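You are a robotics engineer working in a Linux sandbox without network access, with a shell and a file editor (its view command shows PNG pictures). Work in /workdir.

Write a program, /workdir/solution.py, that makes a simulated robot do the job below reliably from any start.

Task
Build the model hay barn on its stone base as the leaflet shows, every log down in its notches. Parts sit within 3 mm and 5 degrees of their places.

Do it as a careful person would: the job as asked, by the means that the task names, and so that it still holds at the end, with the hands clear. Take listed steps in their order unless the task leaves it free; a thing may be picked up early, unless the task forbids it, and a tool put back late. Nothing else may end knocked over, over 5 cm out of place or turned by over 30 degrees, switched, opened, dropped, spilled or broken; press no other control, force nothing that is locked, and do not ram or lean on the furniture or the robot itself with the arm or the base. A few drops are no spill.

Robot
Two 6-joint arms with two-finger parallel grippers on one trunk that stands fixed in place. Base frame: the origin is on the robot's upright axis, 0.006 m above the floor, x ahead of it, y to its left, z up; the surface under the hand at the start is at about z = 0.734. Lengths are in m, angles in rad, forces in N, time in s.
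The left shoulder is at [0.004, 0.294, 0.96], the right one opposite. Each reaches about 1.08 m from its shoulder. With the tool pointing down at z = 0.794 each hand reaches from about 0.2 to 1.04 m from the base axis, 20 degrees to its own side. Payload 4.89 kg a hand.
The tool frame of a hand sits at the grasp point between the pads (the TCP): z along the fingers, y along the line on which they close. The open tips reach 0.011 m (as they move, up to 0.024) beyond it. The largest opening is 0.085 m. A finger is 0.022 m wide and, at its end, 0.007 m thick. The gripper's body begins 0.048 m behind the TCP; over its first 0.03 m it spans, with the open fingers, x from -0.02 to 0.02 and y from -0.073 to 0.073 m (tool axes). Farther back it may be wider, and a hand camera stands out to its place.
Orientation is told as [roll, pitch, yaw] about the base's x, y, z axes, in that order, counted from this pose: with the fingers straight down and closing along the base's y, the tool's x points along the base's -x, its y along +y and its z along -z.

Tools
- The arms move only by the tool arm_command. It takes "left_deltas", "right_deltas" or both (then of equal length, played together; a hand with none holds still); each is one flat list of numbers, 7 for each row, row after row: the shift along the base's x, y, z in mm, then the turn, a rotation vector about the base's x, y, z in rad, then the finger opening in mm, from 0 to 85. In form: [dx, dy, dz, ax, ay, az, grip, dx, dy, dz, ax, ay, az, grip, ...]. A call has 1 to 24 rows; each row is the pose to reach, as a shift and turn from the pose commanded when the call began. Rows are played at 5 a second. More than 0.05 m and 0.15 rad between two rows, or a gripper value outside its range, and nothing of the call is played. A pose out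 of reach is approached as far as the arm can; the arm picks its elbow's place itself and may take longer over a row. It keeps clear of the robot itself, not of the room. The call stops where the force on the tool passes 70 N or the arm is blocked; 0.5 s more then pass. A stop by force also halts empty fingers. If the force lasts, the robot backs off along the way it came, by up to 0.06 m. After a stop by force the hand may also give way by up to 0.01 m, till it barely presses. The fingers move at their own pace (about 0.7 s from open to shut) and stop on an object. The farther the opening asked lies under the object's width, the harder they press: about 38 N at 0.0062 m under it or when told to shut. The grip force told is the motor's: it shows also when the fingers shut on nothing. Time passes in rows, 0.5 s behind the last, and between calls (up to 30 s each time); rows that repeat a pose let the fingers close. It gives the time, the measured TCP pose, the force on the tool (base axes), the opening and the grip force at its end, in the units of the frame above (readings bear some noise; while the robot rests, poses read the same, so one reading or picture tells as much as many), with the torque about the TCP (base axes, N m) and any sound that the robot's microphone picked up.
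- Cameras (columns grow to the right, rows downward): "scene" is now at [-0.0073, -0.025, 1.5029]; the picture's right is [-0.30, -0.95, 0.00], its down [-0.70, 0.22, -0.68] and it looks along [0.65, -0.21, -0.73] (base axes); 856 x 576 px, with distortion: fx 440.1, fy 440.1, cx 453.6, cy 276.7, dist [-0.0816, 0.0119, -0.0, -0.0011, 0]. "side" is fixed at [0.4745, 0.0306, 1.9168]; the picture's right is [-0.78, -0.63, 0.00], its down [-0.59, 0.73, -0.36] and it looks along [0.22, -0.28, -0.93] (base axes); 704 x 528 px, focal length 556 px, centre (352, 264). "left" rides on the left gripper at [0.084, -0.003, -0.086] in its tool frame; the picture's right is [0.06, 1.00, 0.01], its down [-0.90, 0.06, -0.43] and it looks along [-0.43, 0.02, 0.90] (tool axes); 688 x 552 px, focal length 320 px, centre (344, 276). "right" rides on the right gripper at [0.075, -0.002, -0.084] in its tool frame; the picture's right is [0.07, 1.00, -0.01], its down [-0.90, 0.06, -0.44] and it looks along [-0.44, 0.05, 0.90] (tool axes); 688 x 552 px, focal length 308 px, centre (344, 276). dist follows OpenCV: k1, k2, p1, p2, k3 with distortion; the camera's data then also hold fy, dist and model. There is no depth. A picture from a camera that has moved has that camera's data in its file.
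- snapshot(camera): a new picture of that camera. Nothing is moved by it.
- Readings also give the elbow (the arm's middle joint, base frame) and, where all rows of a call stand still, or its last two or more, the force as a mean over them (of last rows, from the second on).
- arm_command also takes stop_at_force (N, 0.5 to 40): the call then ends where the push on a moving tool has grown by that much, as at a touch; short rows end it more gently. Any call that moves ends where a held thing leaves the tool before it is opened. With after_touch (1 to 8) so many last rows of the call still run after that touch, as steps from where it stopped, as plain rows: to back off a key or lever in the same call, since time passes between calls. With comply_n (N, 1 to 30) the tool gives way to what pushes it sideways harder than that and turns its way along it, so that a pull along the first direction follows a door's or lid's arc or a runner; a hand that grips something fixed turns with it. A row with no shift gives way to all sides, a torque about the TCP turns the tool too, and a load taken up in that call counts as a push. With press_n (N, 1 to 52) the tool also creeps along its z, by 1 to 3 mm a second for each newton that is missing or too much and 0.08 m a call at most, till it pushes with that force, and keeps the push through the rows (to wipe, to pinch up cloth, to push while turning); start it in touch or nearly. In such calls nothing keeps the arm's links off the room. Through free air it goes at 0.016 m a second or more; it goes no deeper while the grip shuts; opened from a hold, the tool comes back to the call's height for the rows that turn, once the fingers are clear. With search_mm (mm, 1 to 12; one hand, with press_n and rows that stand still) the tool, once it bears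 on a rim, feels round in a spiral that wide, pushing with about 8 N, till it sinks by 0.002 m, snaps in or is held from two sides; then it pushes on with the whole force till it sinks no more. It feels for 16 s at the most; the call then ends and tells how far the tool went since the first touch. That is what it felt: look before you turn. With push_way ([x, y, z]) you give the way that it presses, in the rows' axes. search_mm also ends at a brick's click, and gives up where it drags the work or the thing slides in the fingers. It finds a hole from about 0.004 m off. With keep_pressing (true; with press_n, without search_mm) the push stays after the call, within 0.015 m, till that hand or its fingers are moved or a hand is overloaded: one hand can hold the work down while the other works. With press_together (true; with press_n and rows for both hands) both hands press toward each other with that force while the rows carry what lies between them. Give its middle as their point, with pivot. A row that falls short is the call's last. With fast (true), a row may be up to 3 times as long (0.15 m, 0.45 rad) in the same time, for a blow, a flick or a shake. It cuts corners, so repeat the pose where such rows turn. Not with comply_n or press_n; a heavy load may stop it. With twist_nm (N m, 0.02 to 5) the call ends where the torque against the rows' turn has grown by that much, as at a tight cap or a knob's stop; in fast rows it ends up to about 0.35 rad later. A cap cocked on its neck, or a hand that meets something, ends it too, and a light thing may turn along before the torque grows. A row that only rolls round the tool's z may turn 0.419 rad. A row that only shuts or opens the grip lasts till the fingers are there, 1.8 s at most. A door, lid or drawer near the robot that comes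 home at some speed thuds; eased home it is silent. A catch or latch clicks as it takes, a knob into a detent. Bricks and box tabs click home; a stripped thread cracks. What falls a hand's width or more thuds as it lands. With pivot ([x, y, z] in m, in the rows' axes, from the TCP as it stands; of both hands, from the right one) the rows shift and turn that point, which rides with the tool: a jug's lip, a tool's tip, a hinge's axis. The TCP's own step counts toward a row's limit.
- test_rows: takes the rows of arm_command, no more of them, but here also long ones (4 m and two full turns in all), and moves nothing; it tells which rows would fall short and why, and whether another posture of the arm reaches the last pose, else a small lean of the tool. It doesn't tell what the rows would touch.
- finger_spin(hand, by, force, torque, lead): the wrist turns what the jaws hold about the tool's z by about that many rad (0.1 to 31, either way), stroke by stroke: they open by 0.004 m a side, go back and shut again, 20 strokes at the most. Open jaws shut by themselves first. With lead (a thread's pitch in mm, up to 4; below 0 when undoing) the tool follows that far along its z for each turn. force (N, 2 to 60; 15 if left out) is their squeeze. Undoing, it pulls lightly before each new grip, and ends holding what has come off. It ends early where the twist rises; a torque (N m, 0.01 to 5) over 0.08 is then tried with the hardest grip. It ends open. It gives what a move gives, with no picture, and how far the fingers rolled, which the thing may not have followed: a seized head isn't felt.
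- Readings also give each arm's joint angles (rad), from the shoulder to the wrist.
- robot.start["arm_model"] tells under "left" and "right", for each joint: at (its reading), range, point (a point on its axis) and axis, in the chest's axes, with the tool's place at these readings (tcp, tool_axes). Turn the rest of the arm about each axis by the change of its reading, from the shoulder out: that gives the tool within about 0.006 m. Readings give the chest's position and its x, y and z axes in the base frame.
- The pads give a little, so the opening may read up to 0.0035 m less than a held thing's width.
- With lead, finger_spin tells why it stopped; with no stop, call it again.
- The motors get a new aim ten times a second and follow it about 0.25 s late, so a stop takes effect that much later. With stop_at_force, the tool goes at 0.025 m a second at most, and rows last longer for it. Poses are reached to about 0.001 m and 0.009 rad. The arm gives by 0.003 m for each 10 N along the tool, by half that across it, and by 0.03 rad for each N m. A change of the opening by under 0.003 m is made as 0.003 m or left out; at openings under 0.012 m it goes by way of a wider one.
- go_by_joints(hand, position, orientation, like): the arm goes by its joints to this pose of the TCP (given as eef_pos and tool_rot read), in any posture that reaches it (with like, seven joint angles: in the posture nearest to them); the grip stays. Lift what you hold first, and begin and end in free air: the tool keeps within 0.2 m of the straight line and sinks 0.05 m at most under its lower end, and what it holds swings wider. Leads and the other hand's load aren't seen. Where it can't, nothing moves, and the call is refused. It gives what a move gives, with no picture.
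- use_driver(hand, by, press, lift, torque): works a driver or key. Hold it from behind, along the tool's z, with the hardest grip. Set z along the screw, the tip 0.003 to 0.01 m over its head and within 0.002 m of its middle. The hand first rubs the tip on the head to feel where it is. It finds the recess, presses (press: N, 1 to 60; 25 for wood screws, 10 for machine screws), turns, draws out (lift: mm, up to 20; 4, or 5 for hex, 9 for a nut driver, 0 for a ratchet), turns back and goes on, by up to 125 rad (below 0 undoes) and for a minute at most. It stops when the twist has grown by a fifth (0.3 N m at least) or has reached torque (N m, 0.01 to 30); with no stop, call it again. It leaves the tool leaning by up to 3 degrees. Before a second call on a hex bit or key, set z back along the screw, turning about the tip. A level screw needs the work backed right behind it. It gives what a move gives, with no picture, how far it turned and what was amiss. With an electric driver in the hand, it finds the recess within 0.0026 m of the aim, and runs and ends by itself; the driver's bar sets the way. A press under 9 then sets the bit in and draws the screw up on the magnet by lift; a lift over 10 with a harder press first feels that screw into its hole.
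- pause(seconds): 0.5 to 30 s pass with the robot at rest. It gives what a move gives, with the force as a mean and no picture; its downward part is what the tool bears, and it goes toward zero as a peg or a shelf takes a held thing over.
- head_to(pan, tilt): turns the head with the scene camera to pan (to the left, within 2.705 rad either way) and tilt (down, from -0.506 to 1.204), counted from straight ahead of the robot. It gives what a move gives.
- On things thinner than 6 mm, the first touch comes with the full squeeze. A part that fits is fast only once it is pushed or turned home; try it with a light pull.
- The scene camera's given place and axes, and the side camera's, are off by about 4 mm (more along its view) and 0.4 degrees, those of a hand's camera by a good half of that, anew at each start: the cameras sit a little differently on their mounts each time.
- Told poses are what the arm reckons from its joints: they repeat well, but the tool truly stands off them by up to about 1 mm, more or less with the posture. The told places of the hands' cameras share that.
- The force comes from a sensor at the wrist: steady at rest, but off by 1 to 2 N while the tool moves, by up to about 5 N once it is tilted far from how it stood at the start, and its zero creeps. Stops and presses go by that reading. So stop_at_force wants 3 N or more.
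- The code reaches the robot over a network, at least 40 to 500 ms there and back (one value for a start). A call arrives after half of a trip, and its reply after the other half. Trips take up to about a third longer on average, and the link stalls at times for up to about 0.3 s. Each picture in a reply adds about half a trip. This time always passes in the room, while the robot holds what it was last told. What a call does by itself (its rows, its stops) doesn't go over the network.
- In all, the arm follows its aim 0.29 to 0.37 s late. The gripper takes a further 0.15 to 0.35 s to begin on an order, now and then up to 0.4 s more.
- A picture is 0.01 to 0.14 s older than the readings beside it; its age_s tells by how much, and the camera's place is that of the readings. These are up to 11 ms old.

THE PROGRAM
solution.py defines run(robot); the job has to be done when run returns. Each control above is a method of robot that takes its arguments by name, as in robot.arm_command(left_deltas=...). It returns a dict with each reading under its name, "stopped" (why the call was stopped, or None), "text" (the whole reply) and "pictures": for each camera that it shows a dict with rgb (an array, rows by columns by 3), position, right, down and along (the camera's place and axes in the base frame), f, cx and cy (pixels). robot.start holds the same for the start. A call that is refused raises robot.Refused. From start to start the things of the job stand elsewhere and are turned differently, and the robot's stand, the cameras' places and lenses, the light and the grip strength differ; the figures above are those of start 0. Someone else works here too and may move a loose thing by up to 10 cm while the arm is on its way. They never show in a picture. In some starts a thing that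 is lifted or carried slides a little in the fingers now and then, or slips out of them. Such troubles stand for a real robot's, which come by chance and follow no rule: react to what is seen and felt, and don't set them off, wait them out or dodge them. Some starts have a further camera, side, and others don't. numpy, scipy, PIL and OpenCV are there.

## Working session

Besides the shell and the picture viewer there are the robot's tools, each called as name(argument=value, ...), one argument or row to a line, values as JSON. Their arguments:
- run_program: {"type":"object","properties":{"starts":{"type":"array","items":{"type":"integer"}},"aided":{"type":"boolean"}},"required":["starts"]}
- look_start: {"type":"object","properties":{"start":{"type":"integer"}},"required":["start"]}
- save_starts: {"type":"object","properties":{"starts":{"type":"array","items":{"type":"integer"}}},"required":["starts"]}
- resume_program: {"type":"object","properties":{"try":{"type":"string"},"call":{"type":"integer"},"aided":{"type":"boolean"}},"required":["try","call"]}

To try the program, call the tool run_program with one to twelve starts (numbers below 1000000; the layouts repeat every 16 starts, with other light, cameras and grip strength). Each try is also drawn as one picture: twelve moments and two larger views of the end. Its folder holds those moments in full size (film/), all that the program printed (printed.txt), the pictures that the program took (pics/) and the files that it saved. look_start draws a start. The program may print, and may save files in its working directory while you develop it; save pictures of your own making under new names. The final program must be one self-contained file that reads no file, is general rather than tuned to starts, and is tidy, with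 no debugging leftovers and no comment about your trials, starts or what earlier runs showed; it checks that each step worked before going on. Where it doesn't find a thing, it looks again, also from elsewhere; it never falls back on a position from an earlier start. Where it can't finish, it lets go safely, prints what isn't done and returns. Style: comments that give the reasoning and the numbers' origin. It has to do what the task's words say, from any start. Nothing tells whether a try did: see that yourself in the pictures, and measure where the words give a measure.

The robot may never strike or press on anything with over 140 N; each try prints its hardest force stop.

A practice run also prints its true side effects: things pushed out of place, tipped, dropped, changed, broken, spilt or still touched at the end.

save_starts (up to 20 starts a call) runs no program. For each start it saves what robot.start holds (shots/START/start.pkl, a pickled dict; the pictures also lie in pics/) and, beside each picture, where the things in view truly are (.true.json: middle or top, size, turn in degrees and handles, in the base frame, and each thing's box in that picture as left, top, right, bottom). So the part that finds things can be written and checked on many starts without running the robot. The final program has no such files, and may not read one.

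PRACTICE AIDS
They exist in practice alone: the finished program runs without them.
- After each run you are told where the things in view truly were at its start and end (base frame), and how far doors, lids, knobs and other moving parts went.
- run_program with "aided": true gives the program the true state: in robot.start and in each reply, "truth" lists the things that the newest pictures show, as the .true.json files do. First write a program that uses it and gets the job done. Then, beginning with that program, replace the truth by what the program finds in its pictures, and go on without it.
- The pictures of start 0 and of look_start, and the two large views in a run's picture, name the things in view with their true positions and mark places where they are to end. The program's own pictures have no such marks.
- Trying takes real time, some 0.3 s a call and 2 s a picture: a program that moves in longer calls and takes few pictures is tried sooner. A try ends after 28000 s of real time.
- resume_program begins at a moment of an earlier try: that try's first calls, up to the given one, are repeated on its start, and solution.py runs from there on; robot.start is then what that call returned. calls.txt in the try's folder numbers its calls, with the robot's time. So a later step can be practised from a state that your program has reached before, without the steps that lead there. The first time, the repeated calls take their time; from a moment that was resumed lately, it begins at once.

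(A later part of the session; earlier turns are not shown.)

```bash
cd /workdir && cat src/20_vision.py src/30_arm.py
```

```text
# --------------------------------------------------------------------------
# Pictures, and fitting a shape's edges to them
# --------------------------------------------------------------------------

def camera_pose(picture):
    T = pose(np.asarray(picture["position"]) * 1000)
    axes = np.column_stack([picture[k] for k in ("right", "down", "along")])
    T[:3, :3] = Rotation.from_matrix(axes).as_matrix()
    return T


def sample(image, pixels):
    """The image at sub-pixel places (an array of shape rows x columns x 2)."""
    return cv2.remap(image, pixels.astype(np.float32), None, cv2.INTER_LINEAR,
                     borderMode=cv2.BORDER_REPLICATE)


def grown(mask, pixels):
    return cv2.dilate(mask.astype(np.uint8), np.ones((2 * pixels + 1,) * 2, np.uint8)) > 0


def largest_patch(mask):
    count, labels, stats, _ = cv2.connectedComponentsWithStats(mask.astype(np.uint8))
    return labels == 1 + stats[1:, cv2.CC_STAT_AREA].argmax() if count > 1 else mask


class View:
    """A picture with its camera's pose; `clear` marks what the hand itself doesn't cover."""

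    def __init__(self, picture, camera, colours=((1, 1, 1), 0.33), tool=None, opening=85):
        self.picture, self.camera, self.tool, self.eye = picture, camera, tool, camera[:3, 3]
        table_colour, log_warmth = colours
        self.rgb = (picture["rgb"] * np.mean(table_colour) / table_colour).astype(np.float32)
        soft = cv2.GaussianBlur(self.rgb, (0, 0), 0.8)
        self.light = soft.mean(2)
        # Red minus blue over brightness hardly changes in shade.  It is scaled
        # to 0 on the blue table and 1 on a log, whatever the light and the camera.
        self.warmth = (soft[..., 0] - soft[..., 2]) / (3 * self.light + 20) / float(log_warmth)
        self.clear = np.ones(self.light.shape, bool)
        if tool is not None:
            self.clear = ~grown(self.paint([(hand_shape(round(opening)), tool)]) > 0, 3)

    @cached_property
    def gradients(self):
        soft = cv2.GaussianBlur(self.rgb, (0, 0), 1.2)
        scale = 0.4 * soft.mean(2, keepdims=True) + 12
        return [cv2.Sobel(soft, cv2.CV_32F, *order) / scale for order in ((1, 0), (0, 1))]

    def colours(self, cells):
        """The table's colour and the logs' warmth in this camera, from a grid of
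        points on the table top: most show the bare table, the warmest show logs."""
        pixels = self.project(cells)
        rgb = sample(cv2.blur(self.picture["rgb"], (3, 3)), pixels)[self.shows(pixels)].astype(float)
        coolness = rgb[:, 2] / (rgb[:, 0] + 5)
        table = np.median(rgb[coolness >= np.percentile(coolness, 35)], axis=0)
        rgb *= table.mean() / table
        warmth = (rgb[:, 0] - rgb[:, 2]) / (rgb.sum(1) + 20)
        wood = warmth[warmth > 0.2]
        return table, np.percentile(wood, 70) if len(wood) > 200 else 0.33

    def project(self, points):
        """Pixels of base-frame points; those behind the camera land far outside."""
        p = self.picture
        q = (points - self.eye) @ self.camera[:3, :3]
        x, y = np.moveaxis(q[..., :2] / np.maximum(q[..., 2:], 1.0), -1, 0)
        if p.get("dist") is not None:
            k1, k2, p1, p2, k3 = p["dist"]
            r2 = np.minimum(x * x + y * y, 3.0)
            k = 1 + r2 * (k1 + r2 * (k2 + r2 * k3))
            x, y = (x * k + 2 * p1 * x * y + p2 * (r2 + 2 * x * x),
                    y * k + 2 * p2 * x * y + p1 * (r2 + 2 * y * y))
        return np.stack([p["cx"] - 0.5 + p["f"] * x, p["cy"] - 0.5 + p.get("fy", p["f"]) * y], -1)

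    def shows(self, pixels, border=4):
        rows, columns = self.clear.shape
        u, v = np.moveaxis(np.rint(pixels).astype(int), -1, 0)
        inside = (u >= border) & (u < columns - border) & (v >= border) & (v < rows - border)
        return inside & self.clear[v.clip(0, rows - 1), u.clip(0, columns - 1)]

    def paint(self, things):
        """The warmth that these (shape, pose) pairs would give each pixel."""
        image = np.zeros_like(self.light)
        for shape, T in things:
            for solid in shape.solids:
                corners = apply(T, solid.corners)
                if ((corners - self.eye) @ self.camera[:3, 2] > 5).all():
                    hull = cv2.convexHull(np.rint(self.project(corners) * 8).astype(np.int32))
                    cv2.fillConvexPoly(image, hull, solid.warmth, shift=3)
        return image

    def edges(self, shape, T, others=()):
        """The shape's edge samples in sight: their indices, pixels, image normals
        (pointing out of the solid) and whether the solid ends there as seen from here."""
        world = apply(T, shape.points)
        index = np.flatnonzero(self.shows(self.project(world)))
        for solid, place in [(shape, T), *others]:
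            back = inv(place)
            index = index[~solid.hides(apply(back, self.eye), apply(back, world[index]))]
        world = world[index]
        tangent, inward = shape.tangents[index] @ T[:3, :3].T, shape.inward[index] @ T[:3, :3].T
        pixels = self.project(world)
        normals = unit((self.project(world + tangent) - pixels)[:, ::-1] * (1, -1))
        normals *= np.where(((self.project(world + inward) - pixels) * normals).sum(1) > 0, -1, 1)[:, None]
        sideways = abs((unit(np.cross(world - self.eye, tangent)) * inward).sum(1))
        wedge = shape.half_wedge[index]
        rim = (wedge < np.pi / 2) & (sideways > np.sin(wedge - 0.04))
        # Edges under 3 px apart melt into one in the picture; the rim is then the one that shows.
        keep = np.ones(len(index), bool)
        if len(index) > 1:
            i, j = cKDTree(pixels).query_pairs(12, output_type="ndarray").T
            melt = ((abs(((pixels[i] - pixels[j]) * normals[i]).sum(1)) < 3)
                    & (abs((normals[i] * normals[j]).sum(1)) > 0.95)
                    & (norm(np.cross(world[i] - world[j], tangent[i]), axis=1) > 0.5))
            keep[np.concatenate([i[melt], j[melt]])] = False
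        keep |= rim
        return index[keep], pixels[keep], normals[keep], rim[keep]

    def match(self, shape, T, reach, others=(), by_colour=False):
        """Search `reach` pixels to each side of the shape's edges for the picture's edges.
        by_colour looks only for the warm-to-cool step at the rim, which shadows can't fake."""
        index, pixels, normals, rim = self.edges(shape, T, others)
        if by_colour:
            index, pixels, normals = index[rim], pixels[rim], normals[rim]
        if not len(index):
            return Match(self, np.zeros((0, 3)), np.zeros((0, 2)), np.zeros(0), np.zeros(0))
        steps = np.arange(-reach - 1, reach + 1.1, 0.5)
        line = pixels[:, None] + normals[:, None] * steps[:, None]
        along = (normals[:, ::-1] * (1, -1))[:, None]
        image = self.warmth if by_colour else self.rgb
        profile = np.mean([sample(image, line + k * along) for k in (-2, -1, 0, 1, 2)], 0)
        change = profile[:, :-2] - profile[:, 2:]
        # Scaled so that 1 is a plain edge, about ten times the cameras' grain.
        if by_colour:
            strength = np.maximum(change, 0) / 0.03
        else:
            strength = norm(change, axis=2) / (0.12 * profile.mean((1, 2))[:, None] + 4)
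        left, mid, right = strength[:, :-2], strength[:, 1:-1], strength[:, 2:]
        steps = steps[2:-2]
        peaks = np.where((mid >= left) & (mid > right), mid, 0)
        best = np.arange(len(index)), (peaks * np.exp(-(steps / reach) ** 2)).argmax(1)
        bend = np.maximum(2 * mid[best] - left[best] - right[best], 1e-6)
        offset = steps[best[1]] + (0.25 * (right[best] - left[best]) / bend).clip(-0.25, 0.25)
        weight = ((peaks[best] - 0.15) / 0.85).clip(0, 1)
        return Match(self, shape.points[index], normals, (pixels * normals).sum(1) + offset, weight)


class Match:
    """Edge samples of a shape, and the lines in one picture on which they were found."""

    def __init__(self, view, points, normals, levels, weight):
        self.view, self.points, self.normals = view, points, normals
        self.levels, self.weight = levels, weight

    def misses(self, T):
        return (self.view.project(apply(T, self.points)) * self.normals).sum(1) - self.levels


def solve(misses, weight, spread, cutoff, start=None):
    """Robust least squares for parameters that are known beforehand to within `spread`.
    Misses of over `cutoff` pixels count as the wrong edge."""
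    spread = np.asarray(spread, float)
    x = np.zeros(len(spread)) if start is None else start / spread
    for _ in range(3):
        r = misses(x * spread)
        J = np.column_stack([(misses((x + 1e-3 * e) * spread) - r) * 1e3 for e in np.eye(len(x))])
        # Neighbouring samples err alike, so each counts as if it were good to only 1 px.
        w = weight * np.maximum(1 - (r / cutoff) ** 2, 0) ** 2
        x = x - np.linalg.solve(J.T @ (J * w[:, None]) + np.eye(len(x)), J.T @ (w * r) + x)
    return x * spread


def nudged(T, x):
    return T @ pose(x[:3], x[3:6])


def fit(views, pieces, T, spread, others=(), colour_reach=(), reach=(3, 2)):
    """Fit the pose T of a rigid group of (shape, pose in the group) to the views.
    `spread` tells how well T is known: along and about its own x, y and z.
    Returns the pose and the share of the edges in sight that the pictures bear out."""
    x, support = np.zeros(6), 0.0
    for r, by_colour in [(r, True) for r in colour_reach] + [(r, False) for r in reach]:
        placed = [(shape, nudged(T, x) @ inner) for shape, inner in pieces]
        found = [(view.match(*placed[i], r, [*others, *placed[:i], *placed[i + 1:]], by_colour), inner)
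                 for view in views for i, (_, inner) in enumerate(pieces)]
        weight = np.concatenate([m.weight for m, _ in found])
        if len(weight) < 15:
            return T, 0.0

        def misses(x):
            moved = nudged(T, x)
            return np.concatenate([m.misses(moved @ inner) for m, inner in found])

        x = solve(misses, weight, spread, 1.2 * r if by_colour else 0.8 * r, x)
        support = float(np.mean((abs(misses(x)) < 0.9) * np.minimum(4 * weight, 1)))
    return nudged(T, x), support


def best_of(view, pieces, T, moves, others=()):
    """Of the poses T @ move, the one whose edges lie best on the picture's.  This coarse
    search keeps `fit` from settling on a neighbouring, parallel edge."""
    du, dv = view.gradients
    poses = T @ moves
    placed = [(shape, T @ inner) for shape, inner in pieces]
    score = np.zeros(len(poses))
    for i, (shape, inner) in enumerate(pieces):
        index, _, normals, _ = view.edges(*placed[i], [*others, *placed[:i], *placed[i + 1:]])
        if len(index):
            points = apply(inner, shape.points[index])
            pixels = view.project(points @ poses[:, :3, :3].transpose(0, 2, 1) + poses[:, None, :3, 3])
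            across = sample(du, pixels) * normals[:, :1] + sample(dv, pixels) * normals[:, 1:]
            score += (np.tanh(norm(across, axis=2)) * view.shows(pixels)).sum(1)
    return poses[score.argmax()]


@lru_cache(maxsize=None)
def grid(*ranges):
    """Small moves along and about x, y and z, each range given as (farthest, step)."""
    axes = [np.arange(-far, far + step / 2, step) for far, step in ranges]
    x = np.array(list(itertools.product(*axes, *[[0.0]] * (6 - len(axes)))))
    moves = np.tile(SAME, (len(x), 1, 1))
    moves[:, :3, 3], moves[:, :3, :3] = x[:, :3], Rotation.from_rotvec(x[:, 3:]).as_matrix()
    return moves


FIXED = (0, 1)   # a range of grid that doesn't move


# --------------------------------------------------------------------------
# One arm: its reach, its moves and its camera
# --------------------------------------------------------------------------

# Link lengths as robot.start["arm_model"] tells them.
WRIST_OFFSET, WRIST_LINK, HAND_LENGTH = 134.0, 100.0, 242.0
MAX_STRETCH = 806.0   # shoulder to forearm's end; 817 would be the singular, straight elbow
MAX_ROLL = 2.85       # the last joint ends at 3.05


class Arm:
    def __init__(self, robot, side):
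        self.robot, self.side = robot, side
        self.sign = 1 if side == "left" else -1
        start = robot.start
        self.shoulder = 1000 * np.add(start["chest position"], start["arm_model"][side]["point"][0])
        self.read(start)
        self.aim, self.opening = self.tool, min(self.width, 85.0)
        self.mount = self.told_mount = inv(self.tool) @ camera_pose(self.snapshot())
        self.colours = None
        # Here the hand is out of the other's way and leaves the head a view of the table.
        self.rest = self.tool_pose((400, 380 if side == "left" else -560, 1080))
        self.load = None   # (shape, its pose in the tool frame)

    def read(self, reply):
        self.tool = pose(np.asarray(reply[self.side + "_eef_pos"]) * 1000)
        turn = Rotation.from_euler("xyz", reply[self.side + "_tool_rot"])
        self.tool[:3, :3] = turn.as_matrix() @ np.diag([-1.0, 1.0, -1.0])
        self.width = 1000 * reply[self.side + "_grip_width"]
        self.force = np.asarray(reply.get(self.side + "_mean force", reply[self.side + "_contact_force"]))

    def wrist(self, place, pointing):
        """For a TCP place and tool axis: the forearm's end, the corner of the
        wrist, and the direction from that corner to the tool's axis."""
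        centre = place - HAND_LENGTH * pointing
        dx, dy, _ = centre - self.shoulder
        heading = np.arctan2(dy, dx) + self.sign * np.arcsin(min(WRIST_OFFSET / np.hypot(dx, dy), 1))
        left = np.array([-np.sin(heading), np.cos(heading), 0])
        outward = unit(np.cross(pointing, left))
        corner = centre - WRIST_LINK * outward
        return corner + self.sign * WRIST_OFFSET * left, corner, outward

    def strain(self, T):
        """How far a tool pose stretches the arm, and the last joint's angle
        there, which is 0 with the camera on the shoulder's side."""
        forearm, _, outward = self.wrist(T[:3, 3], T[:3, 2])
        return norm(forearm - self.shoulder), np.arctan2(outward @ T[:3, 1], -outward @ T[:3, 0])

    def reaches(self, T, spare=0.0):
        stretch, roll = self.strain(T)
        return stretch < MAX_STRETCH - spare and abs(roll) < MAX_ROLL

    def tool_pose(self, place, pointing=-Z, roll=0.0):
        T = pose(place)
        x = -self.wrist(T[:3, 3], pointing)[2]
        T[:3, :3] = np.column_stack([x, np.cross(pointing, x), pointing])
        return T @ turned(Z, roll)

    def drawn_in(self, T):
        """T, or a pose nearer to the shoulder if T is out of reach."""
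        inward = unit((self.shoulder - T[:3, 3]) * (1, 1, 0))
        while self.strain(T)[0] > MAX_STRETCH:
            T = self.tool_pose(T[:3, 3] + 5 * inward, T[:3, 2], self.strain(T)[1])
        return T

    def viewpoint(self, point, height, roll=0.0):
        """A tool pose `height` over a point that has it in the part of the picture which the fingers leave free."""
        T = self.tool_pose(point + Z * height, -Z, roll)
        for _ in range(8):
            T = self.drawn_in(T)
            # That part lies round the ray which runs beside the tool's axis, slightly toward it.
            ray = unit(point - (T @ self.mount)[:3, 3])
            T = self.tool_pose(T[:3, 3], unit(T[:3, 2] + 0.5 * (ray - unit(T[:3, 2] - 0.17 * T[:3, 0]))), roll)
        return self.drawn_in(T)

    def line(self, A, B, step=40.0):
        """Tool poses from A to B.  The last joint's angle is blended as such,
        so that the hand turns the way round which that joint can go."""
        roll_a, roll_b = self.strain(A)[1], self.strain(B)[1]
        n = max(1, int(np.ceil(norm(B[:3, 3] - A[:3, 3]) / step)))
        while True:
            poses = []
            for t in np.arange(1, n + 1) / n:
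                mix = (1 - t) * A + t * B
                poses.append(self.tool_pose(mix[:3, 3], unit(mix[:3, 2]), (1 - t) * roll_a + t * roll_b))
            turn = max(norm(turn_between(a, b)) for a, b in zip([A] + poses, poses))
            if turn < 0.14:   # a row may turn by 0.15
                return poses
            n = int(n * turn / 0.14) + 1

    def play(self, poses, opening=None, **options):
        """Go through the poses, one to a row.  Returns whether the arm got to the end."""
        self.opening = self.opening if opening is None else opening
        for first in range(0, len(poses), 24):
            chunk = poses[first:first + 24]
            rows = [[*(T[:3, 3] - self.aim[:3, 3]), *turn_between(self.aim, T), self.opening] for T in chunk]
            reply = self.robot.arm_command(**{self.side + "_deltas": np.ravel(rows).tolist()}, **options)
            self.reply = reply
            self.read(reply)
            # Rows count from the pose last commanded.  Where the robot has changed
            # that by itself, the measured pose is the best guess of it.
            self.aim = chunk[-1]
            if reply["stopped"] or norm(self.tool[:3, 3] - self.aim[:3, 3]) > 4:
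                self.aim = self.tool
                return False
        return True

    def move(self, T, step=40.0, opening=None, **options):
        """Straight to T; the repeated row lets the arm, which lags, come to rest."""
        return self.play(self.line(self.aim, T, step) + [T], opening, **options)

    def grip(self, opening):
        self.play([self.aim] * 3, opening)

    def snapshot(self):
        return self.robot.snapshot(camera=self.side)["pictures"][self.side]

    def look(self, table):
        picture = self.snapshot()
        self.tool = camera_pose(picture) @ inv(self.told_mount)
        where = dict(picture=picture, camera=self.tool @ self.mount, tool=self.tool, opening=self.width)
        self.colours = self.colours or View(**where).colours(table.cells)
        return View(colours=self.colours, **where)

    def calibrate(self):
        """The camera sits some mm off its told place.  The open fingers are a target
        whose place is known exactly: where they seem to be gives that error."""
        picture = self.snapshot()
        view, pads = View(picture, self.told_mount), [(pad_edges(self.width), SAME)]
        seen = best_of(view, pads, SAME, grid((8, 1), (8, 1), (8, 1)))
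        seen, support = fit([view], pads, seen, (3, 3, 3, 0.003, 0.003, 0.003), reach=(3, 2, 2))
        if support > 0.8:
            self.mount = inv(seen) @ self.told_mount
        return support > 0.8
```

```bash
cd /workdir && cat src/40_table.py
```

```text
# --------------------------------------------------------------------------
# What lies where on the table
# --------------------------------------------------------------------------

TOLD_HEIGHT = 734.0   # good for a first look only: the true height is measured on the base
CELL = 2.5            # the spacing of the grids that are laid over the table top


def plane_grid(T, low, high):
    """Points in the x-y plane of pose T, as an array of shape rows x columns x 3."""
    x, y = np.meshgrid(*(np.arange(a, b, CELL) for a, b in zip(low, high)), indexing="ij")
    return apply(T, np.stack([x, y, 0 * x], -1))


def profile(points, angle, half_range):
    """How many points lie at each distance along a level direction, and these distances."""
    counts, bounds = np.histogram(points[:, :2] @ (np.cos(angle), np.sin(angle)),
                                  int(2 * half_range / CELL), (-half_range, half_range))
    return gaussian_filter1d(counts.astype(float), 1.0), bounds[:-1] + CELL / 2


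def strongest_bar(points):
    """A level pose along the narrow strip that holds the most of these points."""
    middle = points.mean(0)
    strips = []
    for angle in np.arange(0.5, 180, 2) * DEG:
        counts, offsets = profile(points - middle, angle + np.pi / 2, 300)
        contrast = gaussian_filter1d(counts, 2) - 0.6 * gaussian_filter1d(counts, 7)
        strips.append((contrast.max(), angle, offsets[contrast.argmax()]))
    _, angle, offset = max(strips)
    T = pose(middle, Z * angle) @ pose(Y * offset)
    local = apply(inv(T), points)
    along = np.sort(local[abs(local[:, 1]) < 8, 0])
    run = max(np.split(along, np.flatnonzero(np.diff(along) > 8) + 1), key=len)
    return T @ pose(X * (run[0] + run[-1]) / 2), (run[-1] - run[0]) / 2


class Part:
    """A loose part; `grain` is the mm per pixel of the picture that placed it."""

    def __init__(self, shape, T, grain):
        self.shape, self.T, self.grain = shape, T, grain
        self.middle = apply(T, shape.middle)

    def overlaps(self, other):
        spine = apply(self.T, self.shape.middle + np.outer(np.linspace(-1, 1, 15), X * self.shape.half_length))
        slack = 3 * max(self.grain, other.grain) + 3
        return (other.shape.distance(apply(inv(other.T), spine)) < slack).mean() > 0.4


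class Table:
    """The table top, the leaflet, the barn as far as it is built, and the loose parts."""

    def __init__(self, picture):
        """A first idea of it all, from a picture of the head's camera."""
        ahead = plane_grid(pose(Z * TOLD_HEIGHT), (450, -500), (950, 300))
        self.head_colours, self.head_error = View(picture, camera_pose(picture)).colours(ahead), SAME
        self.find_top(self.head_view(picture), TOLD_HEIGHT)
        self.head_colours = self.head_view(picture).colours(self.cells)
        self.barn, self.built, self.loose = self.find_base(self.head_view(picture)), [(BASE, SAME)], []

    def head_view(self, picture):
        return View(picture, self.head_error @ camera_pose(picture), self.head_colours)

    def level(self, picture):
        """Once a hand's camera has measured the base, that tells the
        table's height and how far the head's camera is off."""
        view = self.head_view(picture)
        seen = best_of(view, self.built, self.barn, grid((30, 2), (30, 2)))
        seen, _ = fit([view], self.built, seen, (3, 3, 0.1, 0.001, 0.001, 0.01))
        self.head_error = pose(self.barn[:3, 3] - seen[:3, 3])
        self.find_top(self.head_view(picture), self.barn[2, 3])

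    @property
    def cells(self):
        return plane_grid(self.top, self.low, self.high)

    @property
    def height(self):
        return self.top[2, 3]

    def on_top(self, points, inset):
        local = apply(inv(self.top), points)[..., :2]
        return ((local > self.low + inset) & (local < self.high - inset)).all(-1)

    def find_top(self, view, height):
        """The top's edges are where the count of blue cells jumps, which it
        does most sharply when counting square to them."""
        cells = plane_grid(pose(Z * height), (200, -1200), (1600, 1000))
        pixels = view.project(cells)
        blue = cells[view.shows(pixels) & (abs(sample(view.warmth, pixels)) < 0.12)]

        def jumps(angle):
            return gaussian_filter1d(profile(blue, angle, 1800)[0], 2, order=1)

        angle = max(np.arange(-30, 30, 0.5) * DEG, key=lambda a: np.ptp(jumps(a)))
        ahead, across, distances = jumps(angle), jumps(angle + np.pi / 2), profile(blue, angle, 1800)[1]
        # The leaflet's foot makes a jump too, so the far edge is the last big one.
        far = find_peaks(-ahead, height=-0.5 * ahead.min())[0][-1]
        self.top = pose(Z * height, Z * angle)
        self.low, self.high = distances[[ahead.argmax(), across.argmax()]], distances[[far, across.argmin()]]
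        self.find_leaflet(view)

    def find_leaflet(self, view):
        """The leaflet is the big white patch.  With the wall behind the table it is kept as an obstacle."""
        cells = self.cells
        pixels = view.project(cells)
        light, warmth = sample(view.light, pixels), sample(view.warmth, pixels)
        white = (light > 1.15 * np.median(light)) & (abs(warmth - GREY) < 0.2)
        patch = apply(inv(self.top), cells[largest_patch(grown(~grown(~white, 1), 3))])
        foot = patch[:, 0].min() + 2 * CELL
        near = patch[patch[:, 0] < foot + 60, 1]
        # It leans back by over 15 degrees; counting on 12 leaves some room.
        card = prism(1, (near.min(), near.max()), [(foot, 0), (foot + 64, 300), (foot + 200, 300), (foot + 200, 0)])
        wall = block((self.high[0], self.high[0] + 100), (self.low[1], self.high[1]), (0, 600))
        self.backdrop = Shape("leaflet and wall", [card, wall], spacing=10.0)

    def find_base(self, view):
        """Roughly where the base lies: its two sills are light grey bars on a dark plate."""
        cells = self.cells + Z * (SILL_TOP - 3)
        pixels = view.project(cells)
        light = np.log(sample(view.light, pixels) + 10)
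        bars = cv2.morphologyEx(light, cv2.MORPH_TOPHAT, np.ones((17, 17), np.uint8)).clip(0, 0.5)
        bars *= (abs(sample(view.warmth, pixels) - 0.37) < 0.17) & self.against_top(view, cells)
        found = []
        for angle in np.arange(0, 180, 3) * DEG:
            x, y, _ = abs(plane_grid(turned(Z, -angle), (-150, -150), (151, 151))).transpose(2, 0, 1)
            pattern = ((x < 95) & (abs(y - SIDE_WALL) < LOG / 2)) - 0.3 * ((x < 120) & (y < 85))
            score = cv2.filter2D(bars, -1, pattern, borderType=cv2.BORDER_CONSTANT)
            found.append((score.max(), angle, score.argmax()))
        _, angle, cell = max(found)
        T = self.top @ turned(Z, angle)
        T[:2, 3] = cells.reshape(-1, 3)[cell, :2]
        return T

    def against_top(self, view, points):
        """Which points are seen against the table top, not the leaflet or the wooden walls."""
        rays = points - view.eye
        back = inv(self.top)
        hidden = self.backdrop.hides(apply(back, view.eye), apply(back, points.reshape(-1, 3)))
        return (self.on_top(view.eye + rays * (self.height - view.eye[2]) / rays[..., 2:], 12)
                & ~hidden.reshape(points.shape[:-1]))

    def standing(self):
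        """The barn's pieces as (shape, pose in the base frame)."""
        return [(shape, self.barn @ inner) for shape, inner in self.built]

    def observe(self, view, held=()):
        """Bring the list of loose parts up to date with a picture."""
        fixed = [*self.standing(), *held]
        open_view = view.clear & ~grown(view.paint(fixed) > 0, 2)

        def grain(shape, T):
            ray = apply(T, shape.middle) - view.eye
            return (ray @ ray) / abs(ray[2]) / view.picture["f"]

        def ends_in_sight(shape, T):
            # With an end hidden, a long log could pass for a short one.
            ends = apply(T, shape.middle + np.outer([-1.12, -0.9, 0.9, 1.12], X * shape.half_length))
            hidden = any(s.hides(apply(inv(P), view.eye), apply(inv(P), ends)).any() for s, P in fixed)
            return view.shows(view.project(ends)).all() and not hidden

        def gone(part):
            slack = int(3 * max(part.grain / grain(part.shape, part.T), 1)) + 1
            seen = open_view & (view.paint([(part.shape, part.T)]) > 0)
            bare = seen & ~grown((view.warmth > 0.25) | ~open_view, slack)
            return bare.sum() > max(0.15 * seen.sum(), 30)

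        self.loose = [part for part in self.loose if not gone(part)]
        # What this picture shows about as well as any before, or better, is found anew.
        stale = [p for p in self.loose if ends_in_sight(p.shape, p.T) and grain(p.shape, p.T) < max(p.grain, 1.2)]
        self.loose = [part for part in self.loose if part not in stale]
        open_view &= ~grown(view.paint([(p.shape, p.T) for p in self.loose]) > 0, 1)
        cells = self.cells + Z * 14
        pixels = view.project(cells)
        wood = view.shows(pixels) & (sample(view.warmth * open_view, pixels) > 0.56)
        wood[wood] = self.against_top(view, cells[wood])
        while (patch := largest_patch(wood)).sum() * CELL ** 2 > 700:
            seed, half_length = strongest_bar(cells[patch])
            wood &= (abs(apply(inv(seed), cells))[..., :2] > (half_length + 3, 11)).any(2)
            if half_length < 35:
                continue
            seed[2, 3] = self.height
            shape, T, sure = identify(view, seed, open_view, fixed + [(p.shape, p.T) for p in self.loose])
            if sure and self.on_top(T[:3, 3], 10):
                open_view &= view.paint([(shape, T)]) == 0
                wood &= sample(1.0 * grown(~open_view, 2), pixels) < 0.5
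                part = Part(shape, T, grain(shape, T))
                if ends_in_sight(shape, T) and not any(part.overlaps(p) for p in self.loose):
                    self.loose.append(part)
        self.loose += [old for old in stale if not any(old.overlaps(p) for p in self.loose)]


RESTING = [(shape, SAME) for shape in (SHORT, LONG, GABLE, PANEL)]


def identify(view, seed, open_view, others):
    """Which part, lying about along `seed`, explains the picture best:
    its shape, its pose, and whether the picture really bears it out."""
    tried = []
    for shape, rest in RESTING:
        pieces = [(shape, rest)]
        T = best_of(view, pieces, seed, grid((36, 3), (8, 2), FIXED, FIXED, FIXED, (3 * DEG, 1.5 * DEG)), others)
        T, support = fit([view], pieces, T, (8, 4, 0.7, 0.003, 0.003, 0.05), others, colour_reach=(8, 4))
        expected = view.paint([(shape, T @ rest)])
        inside = open_view & (expected > 0)
        seen, expected = view.warmth[inside], cv2.GaussianBlur(expected, (0, 0), 1.4)[inside]
        gain = np.sum(seen - abs(seen - expected) - 1.0 * (seen < 0.15))
        # Wood where a panel has its grey board is some other part.
        gain -= np.sum(seen > expected + 0.35)
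        share = gain / (expected.sum() + 1)
        tried.append((gain * (0.5 + support), shape, T @ rest, support > 0.5 and share > 0.6, support, share))
    if DEBUG: print(' | '.join(f"{t[1].name[:5]} {t[0]:.0f} {t[4]:.2f} {t[5]:.2f}" for t in sorted(tried, key=lambda t: -t[0])), seed[:2, 3].round())
    return max(tried, key=lambda t: t[0])[1:4]
DEBUG = False
```

```bash
cd /workdir && cat src/50_plan.py src/60_job.py
```

```text
# --------------------------------------------------------------------------
# Planning: which hand takes which part how, and along which way
# --------------------------------------------------------------------------

HALF_TURN = turned(Z, np.pi)
HOVER = 60.0   # lifted by this much, a part or a fingertip passes over a gable on the table


def leaflet():
    """The leaflet's steps in their order: (shape, its seats in the barn's frame).
    Each course sinks into the one below by the depth of both their notches."""
    def pair(T):
        return [T, HALF_TURN @ T]

    steps, top = [], SILL_TOP
    for shape in [SHORT, LONG] * 3 + [GABLE]:
        z = top - 2 * NOTCH_DEPTH
        steps.append((shape, pair(pose((0, SIDE_WALL, z)) if shape is LONG
                                  else pose((END_WALL, 0, z), Z * np.pi / 2))))
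        top = z + shape.high[2]
    steps.append((LONG, [pose(Z * (top - 2 * NOTCH_DEPTH))]))
    # A panel's lower edge belongs at the gables' hooks; 1 mm keeps it from landing on them.
    eave = pose((0, EAVE[0], z + EAVE[1]), -X * ROOF_SLOPE)
    return steps + [(PANEL, pair(eave @ pose(-Y * (PANEL_WIDTH / 2 + 1))))]


class Grasp:
    """A way to hold a part by its sides: `offset` along it, the tool pitched along it
    (the camera's side up if above 0), or rolled across it to reach farther."""

    def __init__(self, shape, offset, pitch, roll=0.0):
        self.width = POLE_WIDTH if shape is PANEL else LOG
        # 5 mm to spare on each side still lets a finger into the 20 mm between neighbours.
        self.opening = round(self.width + 10 + 20 * abs(roll))
        self.cost = abs(offset) / 25 + abs(pitch) / (15 * DEG) + abs(roll) / (2.5 * DEG)
        lowest = BOARD_TOP + 2.5 if shape is PANEL else 3.5
        if shape is GABLE:
            lowest = max(lowest, 16 - 0.2 * abs(offset))
        lowest += 11 * abs(np.sin(pitch))   # a fingertip is 22 mm wide
        pad = pose((offset, 0, lowest + 8 * np.cos(pitch)))
        tool = turned(Y, np.pi + pitch) @ pose(Z * (8 - tip_reach(self.width)))
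        self.holding = pad @ tool
        # Rolled, the lower finger needs room; once lifted, the part lies flat on the pads.
        self.taking = raised(pad @ turned(X, roll) @ tool, (self.opening / 2 + 5) * abs(np.sin(roll)))
        self.params = offset, round(pitch / DEG), round(roll / DEG)


@lru_cache(maxsize=None)
def grasps(shape, rolls=(0,)):
    """The grasps of a part, the plainest first.  They keep off the notches and the panel's stones."""
    offsets = {SHORT: (9, 18, 60), LONG: (20, 40, 84), GABLE: (18, 36, 60), PANEL: (14, 28)}[shape]
    return sorted((Grasp(shape, offset, pitch * DEG, roll * DEG)
                   for offset in (0, *offsets, *np.negative(offsets))
                   for pitch in range(-32, 49, 8) for roll in rolls), key=lambda grasp: grasp.cost)


def too_close(a, A, b, B, margin):
    if norm(apply(A, a.middle) - apply(B, b.middle)) > a.radius + b.radius + margin:
        return False
    relative = inv(B) @ A
    for one, other, T in ((a, b, relative), (b, a, inv(relative))):
        points = apply(T, one.points)
        points = points[((points > other.low - margin) & (points < other.high + margin)).all(1)]
        if len(points) and other.distance(points).min() < margin:
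            return True
    return False


def both_ways(T):
    return T, T @ HALF_TURN


class Move:
    """One carry: an arm takes `part` at pose `start` and brings it to pose `end`,
    which is the barn's `seat`, or a spot on the table if that is None."""

    def __init__(self, arm, grasp, part, start, end, seat=None):
        self.arm, self.grasp, self.part, self.start, self.end, self.seat = arm, grasp, part, start, end, seat
        strains = [arm.strain(start @ grasp.taking), arm.strain(end @ grasp.holding)]
        self.cost = (grasp.cost + norm(end[:3, 3] - start[:3, 3]) / 250
                     + sum(roll ** 2 / 8 + max(stretch - 780, 0) / 40 for stretch, roll in strains))


class Planner:
    def __init__(self, table, arms):
        self.table, self.arms = table, arms

    def obstacles(self, but=None):
        table = self.table
        return [*table.standing()[::-1], (table.backdrop, table.top),
                *((part.shape, part.T) for part in table.loose if part is not but)]

    def is_clear(self, arm, T, opening, obstacles, margin, load=None):
        """Whether the hand at T, its load and the wrist keep off the table and the obstacles."""
        bodies = [(hand_shape(round(opening)), T)] + ([(load[0], T @ load[1])] if load else [])
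        if any(apply(P, shape.corners)[:, 2].min() < self.table.height + margin for shape, P in bodies):
            return False
        forearm, corner, outward = arm.wrist(T[:3, 3], T[:3, 2])
        links = np.array([0.8 * forearm + 0.2 * arm.shoulder, forearm, (forearm + corner) / 2,
                          corner - 25 * outward, corner + 50 * outward])
        room = 60 + margin   # the wrist's housings are 100 to 120 mm thick
        return links[:, 2].min() > self.table.height + room and not any(
            shape.distance(apply(inv(P), links)).min() < room
            or any(too_close(*body, shape, P, margin) for body in bodies) for shape, P in obstacles)

    def can_stand(self, arm, T, opening, obstacles, lift):
        """Whether the hand can come down by `lift` to T, and open there."""
        return (arm.reaches(T) and arm.reaches(pose(lift) @ T)
                and self.is_clear(arm, T, opening, obstacles, 1.5))

    def starts(self, arm, grasp, part):
        return [T for T in both_ways(part.T)
                if self.can_stand(arm, T @ grasp.taking, grasp.opening, self.obstacles(part), Z * HOVER)]

    def seatings(self, shape, seats):
        """The ways (arm, grasp, the part's pose, seat) to put such a part on the barn, the plainest first."""
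        obstacles, found = self.obstacles(), []
        for grasp in grasps(shape):
            # A much more awkward grasp is worse than setting the part down to take it anew.
            if found and grasp.cost > found[0][1].cost + 2.2:
                break
            found += [(arm, grasp, T, seat) for arm in self.arms for seat in seats
                      for T in both_ways(self.table.barn @ seat)
                      if self.can_stand(arm, T @ grasp.holding, grasp.opening, obstacles, T[:3, 2] * 25)]
        return found

    def next_move(self, parts, seats):
        """The best carry of one of these parts to one of these seats, or else to where that can be done."""
        seatings = self.seatings(parts[0].shape, seats)
        starts = lru_cache(maxsize=None)(self.starts)
        best = None
        for arm, grasp, end, seat in seatings:
            for part in parts:
                for start in both_ways(part.T):
                    move = Move(arm, grasp, part, start, end, seat)
                    if ((best is None or move.cost < best.cost) and self.can_stand(
                            arm, start @ grasp.taking, grasp.opening, self.obstacles(part), Z * HOVER)):
                        best = move
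        if best is None and seatings:
            return self.fetch(parts, seatings)
        return best

    def fetch(self, parts, seatings):
        for grasp in grasps(parts[0].shape, (0, -10, 10, -20, 20, -30, 30)):
            for part, arm in itertools.product(parts, self.arms):
                for start in self.starts(arm, grasp, part):
                    spot = self.free_spot(arm, grasp.holding, grasp.opening, part, start, seatings)
                    if spot is not None:
                        return Move(arm, grasp, part, start, spot)
        return None

    def free_spot(self, arm, holding, opening, part, start, seatings):
        """Where on the table this hand can set the part down so that it can be taken for a seating."""
        table, shape, obstacles = self.table, part.shape, self.obstacles(part)
        places = table.cells[::16, ::16].reshape(-1, 3)
        detour = norm(places - start[:3, 3], axis=1) + 0.5 * norm(places - table.barn[:3, 3], axis=1)
        heading = np.arctan2(start[1, 0], start[0, 0])
        takers = list(dict.fromkeys((taker, grasp) for taker, grasp, _, _ in seatings))[:2]
        for place in places[np.argsort(detour)]:
            for turn in sorted(range(-150, 181, 30), key=abs):
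                T = pose(place, Z * (heading + turn * DEG))
                if not (arm.reaches(T @ holding, 15) and table.on_top(apply(T, shape.corners), 45).all()):
                    continue
                handy = [(taker, P @ grasp.taking, grasp.opening) for taker, grasp in takers
                         for P in both_ways(T) if taker.reaches(P @ grasp.taking, 25)]
                if (handy and not any(too_close(shape, T, *other, 25) for other in obstacles)
                        and self.can_stand(arm, T @ holding, opening + 6, obstacles, Z * HOVER)
                        and any(self.can_stand(*way, obstacles, Z * HOVER) for way in handy)):
                    return T
        return None

    def way(self, arm, goal, opening):
        """Tool poses to the goal along the lowest way that is clear: a part that slips then falls least."""
        obstacles = self.obstacles()
        for height in (0, 130, 170, 210, 250, 300):
            corners = [arm.drawn_in(raised(T, max(self.table.height + height - T[2, 3], 0))) for T in (arm.aim, goal)]
            corners = [arm.aim, *corners, goal]
            poses = [T for A, B in zip(corners, corners[1:]) if not np.allclose(A, B)
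                     for T in arm.line(A, B, 30 if arm.load else 45)]
            # Near its two ends a way can't keep farther off than they are.
            if all(self.is_clear(arm, T, max(opening, arm.width), obstacles, 14, arm.load) for T in poses
                   if min(norm(T[:2] - end[:2]) for end in (arm.aim, goal)) > 0.01):
                break
        return poses


# --------------------------------------------------------------------------
# The job
# --------------------------------------------------------------------------

TOUCH = 4.0   # N: just over the noise of a moving wrist sensor, and too little to shift the base


class Setback(Exception):
    """A step didn't work out; what is next is decided anew from what is seen."""


def off_place(shape, T, place):
    """How far the worse end of a part at T lies from where it would at
    `place`, along each of that place's axes; either way round is as good."""
    ends = shape.middle + np.outer([-0.7, 0.7], X * shape.half_length)
    seen = apply(inv(place) @ T, ends)
    return abs(seen[np.argsort(seen[:, 0])] - ends).max(0)


class Builder:
    def __init__(self, robot):
        self.robot = robot
        self.arms = [Arm(robot, "left"), Arm(robot, "right")]
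        self.busy = None   # the arm that is out over the table

    # ---- getting to know the table

    def survey(self):
        for arm in self.arms:
            arm.calibrate()
            arm.move(arm.rest)
        self.robot.head_to(pan=-0.2, tilt=0.8)
        picture = self.head_picture()
        self.table = table = Table(picture)
        self.planner = Planner(table, self.arms)
        arm = min(self.arms, key=lambda arm: norm(arm.shoulder - table.barn[:3, 3]))
        self.travel(arm, arm.viewpoint(table.barn[:3, 3], 260))
        view = arm.look(table)
        T = best_of(view, table.built, table.barn, grid((27, 3), (27, 3), (20, 5), FIXED, FIXED, (4 * DEG, 2 * DEG)))
        table.barn, support = fit([view], table.built, T, (3, 3, 5, 0.002, 0.002, 0.03), reach=(5, 3, 2))
        LOG_("base", desc(table.barn), round(support, 2))
        table.level(picture)
        table.observe(table.head_view(picture))

    def head_picture(self):
        return self.robot.snapshot(camera="scene")["pictures"]["scene"]

    # ---- moving about

    def travel(self, arm, goal, opening=None):
        if self.busy not in (None, arm):
            self.park()
        self.busy = arm
        opening = arm.opening if opening is None else opening
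        arrived = arm.play(self.planner.way(arm, goal, opening) + [goal], opening)
        self.check_load(arm)
        if not arrived:
            raise Setback(f"the {arm.side} arm was held up")

    def park(self):
        if self.busy:
            self.travel(self.busy, self.busy.rest)
            self.busy = None

    def check_load(self, arm):
        if arm.load and arm.width < 6:
            shape, arm.load = arm.load[0], None
            raise Setback(f"a {shape.name} slipped out")

    # ---- one carry

    def carry(self, move):
        self.pick(move)
        if move.seat is None:
            self.set_down(move)
        else:
            self.seat(move)

    def pick(self, move):
        arm, grasp, table, shape = move.arm, move.grasp, self.table, move.part.shape
        self.travel(arm, raised(move.start @ grasp.taking, HOVER), opening=70)
        view = arm.look(table)
        table.observe(view)
        part = next((p for p in table.loose if p.shape is shape and p.overlaps(move.part)), None)
        if part is None:
            raise Setback(f"the {shape.name} isn't where it was")
        start = min(both_ways(part.T), key=lambda T: norm(turn_between(T, move.start)))
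        obstacles = self.planner.obstacles(part)
        start = best_of(view, [(shape, SAME)], start, grid((10, 1), (6, 1)), obstacles)
        start, support = fit([view], [(shape, SAME)], start, (3, 3, 0.5, 0.003, 0.003, 0.03), obstacles)
        LOG_(" pick", part is not move.part, desc(inv(move.start) @ start), round(support, 2))
        goal = start @ grasp.taking
        if support < 0.5:
            raise Setback(f"the {shape.name} can't be made out")
        if (off_place(shape, start, move.start).max() > 25
                or not self.planner.is_clear(arm, goal, grasp.opening, obstacles, 0.5)):
            raise Setback(f"the {shape.name} needs another grasp")
        arm.move(raised(goal, HOVER - 8), opening=grasp.opening)
        if not arm.move(goal, step=5, stop_at_force=TOUCH + 1):
            arm.move(raised(goal, HOVER))
            raise Setback(f"the fingers met something on the way to the {shape.name}")
        arm.grip(0)
        if abs(arm.width - grasp.width) > 5:
            LOG_("width", arm.width)
            arm.grip(grasp.opening)
            arm.move(raised(goal, HOVER))
            raise Setback(f"the fingers missed the {shape.name}")
        table.loose.remove(part)
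        arm.load = shape, inv(grasp.holding)
        arm.move(raised(goal, HOVER), step=15)
        self.check_load(arm)

    def see_load(self, arm):
        """Measure how the part sits in the fingers: it may have slid along them or swung."""
        shape, held = arm.load
        view = arm.look(self.table)
        others = self.table.standing()
        pads = pose(Z * (tip_reach(arm.width) - 8))
        pieces = [(shape, inv(pads) @ held)]
        T = best_of(view, pieces, view.tool @ pads, grid((12, 1), FIXED, (8, 2), FIXED, (12 * DEG, 2 * DEG)), others)
        T, support = fit([view], pieces, T, (2, 0.5, 2, 0.01, 0.04, 0.01), others)
        arm.load = shape, inv(view.tool) @ T @ pieces[0][1]
        LOG_("  held", desc(inv(held) @ arm.load[1]), round(support, 2), arm.width)
        return view

    def see_barn(self, view, others=()):
        table = self.table
        T = best_of(view, table.built, table.barn, grid((4, 1), (4, 1), FIXED, FIXED, FIXED, (DEG, DEG)), others)
        T, support = fit([view], table.built, T, (2, 2, 1, 0.001, 0.001, 0.02), others)
        LOG_("  barn", desc(inv(table.barn) @ T), round(support, 2))
        table.barn = pose(T[:3, 3], Z * np.arctan2(T[1, 0], T[0, 0]))

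    def seat(self, move):
        arm, table, shape = move.arm, self.table, move.part.shape
        inner = inv(table.barn) @ move.end

        def above(height):
            return table.barn @ inner @ pose(Z * height) @ inv(arm.load[1])

        def error():
            return off_place(shape, arm.tool @ arm.load[1], table.barn @ inner)

        self.travel(arm, above(25))
        for _ in range(3):
            view = self.see_load(arm)
            self.see_barn(view, [(shape, view.tool @ arm.load[1])])
            arm.play(arm.line(arm.aim, above(14), 4) + arm.line(above(14), above(-2), 1.5), stop_at_force=TOUCH)
            self.check_load(arm)
            LOG_("  down", desc(inv(table.barn @ inner) @ arm.tool @ arm.load[1]), arm.force)
            if error()[2] > 2.2:
                # Caught on a notch's bevel: pushed gently and free to give way, it slides in.
                arm.play([arm.aim] * 8, press_n=8, comply_n=1, push_way=(-move.end[:3, 2]).tolist())
                arm.aim = arm.tool
                self.check_load(arm)
                LOG_("  push", desc(inv(table.barn @ inner) @ arm.tool @ arm.load[1]), arm.force)
            if error()[2] < 2.8:
                break
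            arm.move(above(25), step=10)
        up = above(25)
        arm.grip(move.grasp.opening)
        arm.load = None
        arm.move(up, step=10)
        view = arm.look(table)
        self.see_barn(view, [(shape, table.barn @ inner)])
        T, support = fit([view], [(shape, SAME)], table.barn @ inner, (2, 2, 3, 0.01, 0.04, 0.02), table.standing(), reach=(6, 3, 2))
        LOG_("  done", desc(inv(table.barn @ inner) @ T), round(support, 2), arm.reply["clock"])
        table.built.append((shape, move.seat))
        arm.move(arm.drawn_in(raised(arm.aim, 25)))

    def set_down(self, move):
        arm, table, shape = move.arm, self.table, move.part.shape
        self.travel(arm, raised(move.end @ inv(arm.load[1]), HOVER))
        self.see_load(arm)
        goal = move.end @ inv(arm.load[1])
        arm.move(raised(goal, 25), step=15)
        arm.play(arm.line(arm.aim, raised(goal, 6), 5) + arm.line(raised(goal, 6), raised(goal, -4), 1.5), stop_at_force=TOUCH)
        self.check_load(arm)
        LOG_("  put", desc(inv(move.end) @ arm.tool @ arm.load[1]), arm.force)
        arm.grip(move.grasp.opening)
        arm.load = None
        arm.move(raised(goal, HOVER), step=15)
        table.loose.append(Part(shape, move.end, 2.0))

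    # ---- the whole barn

    def build(self):
        table = self.table
        for shape, seats in leaflet():
            for _ in range(8):
                free = [seat for seat in seats if not any(seat is taken for _, taken in table.built)]
                if not free:
                    break
                parts = [part for part in table.loose if part.shape is shape]
                move = parts and self.planner.next_move(parts, free)
                if not move:
                    self.park()
                    table.observe(table.head_view(self.head_picture()))
                    continue
                LOG_(shape.name, move.arm.side, move.grasp.params, move.start[:2, 3].round(), "seat" if move.seat is not None else "table", len(table.loose) + len(table.built))
                try:
                    self.carry(move)
                except Setback as setback:
                    print(setback, move.arm.reply["clock"], move.arm.reply["stopped"])
                    if move.arm.load or "slipped" in str(setback):
                        print(move.arm.reply["text"][-400:])
                        move.arm.look(table)
            else:
                print("gave up")
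                return


def run(robot):
    builder = Builder(robot)
    builder.survey()
    builder.build()
    builder.park()
```

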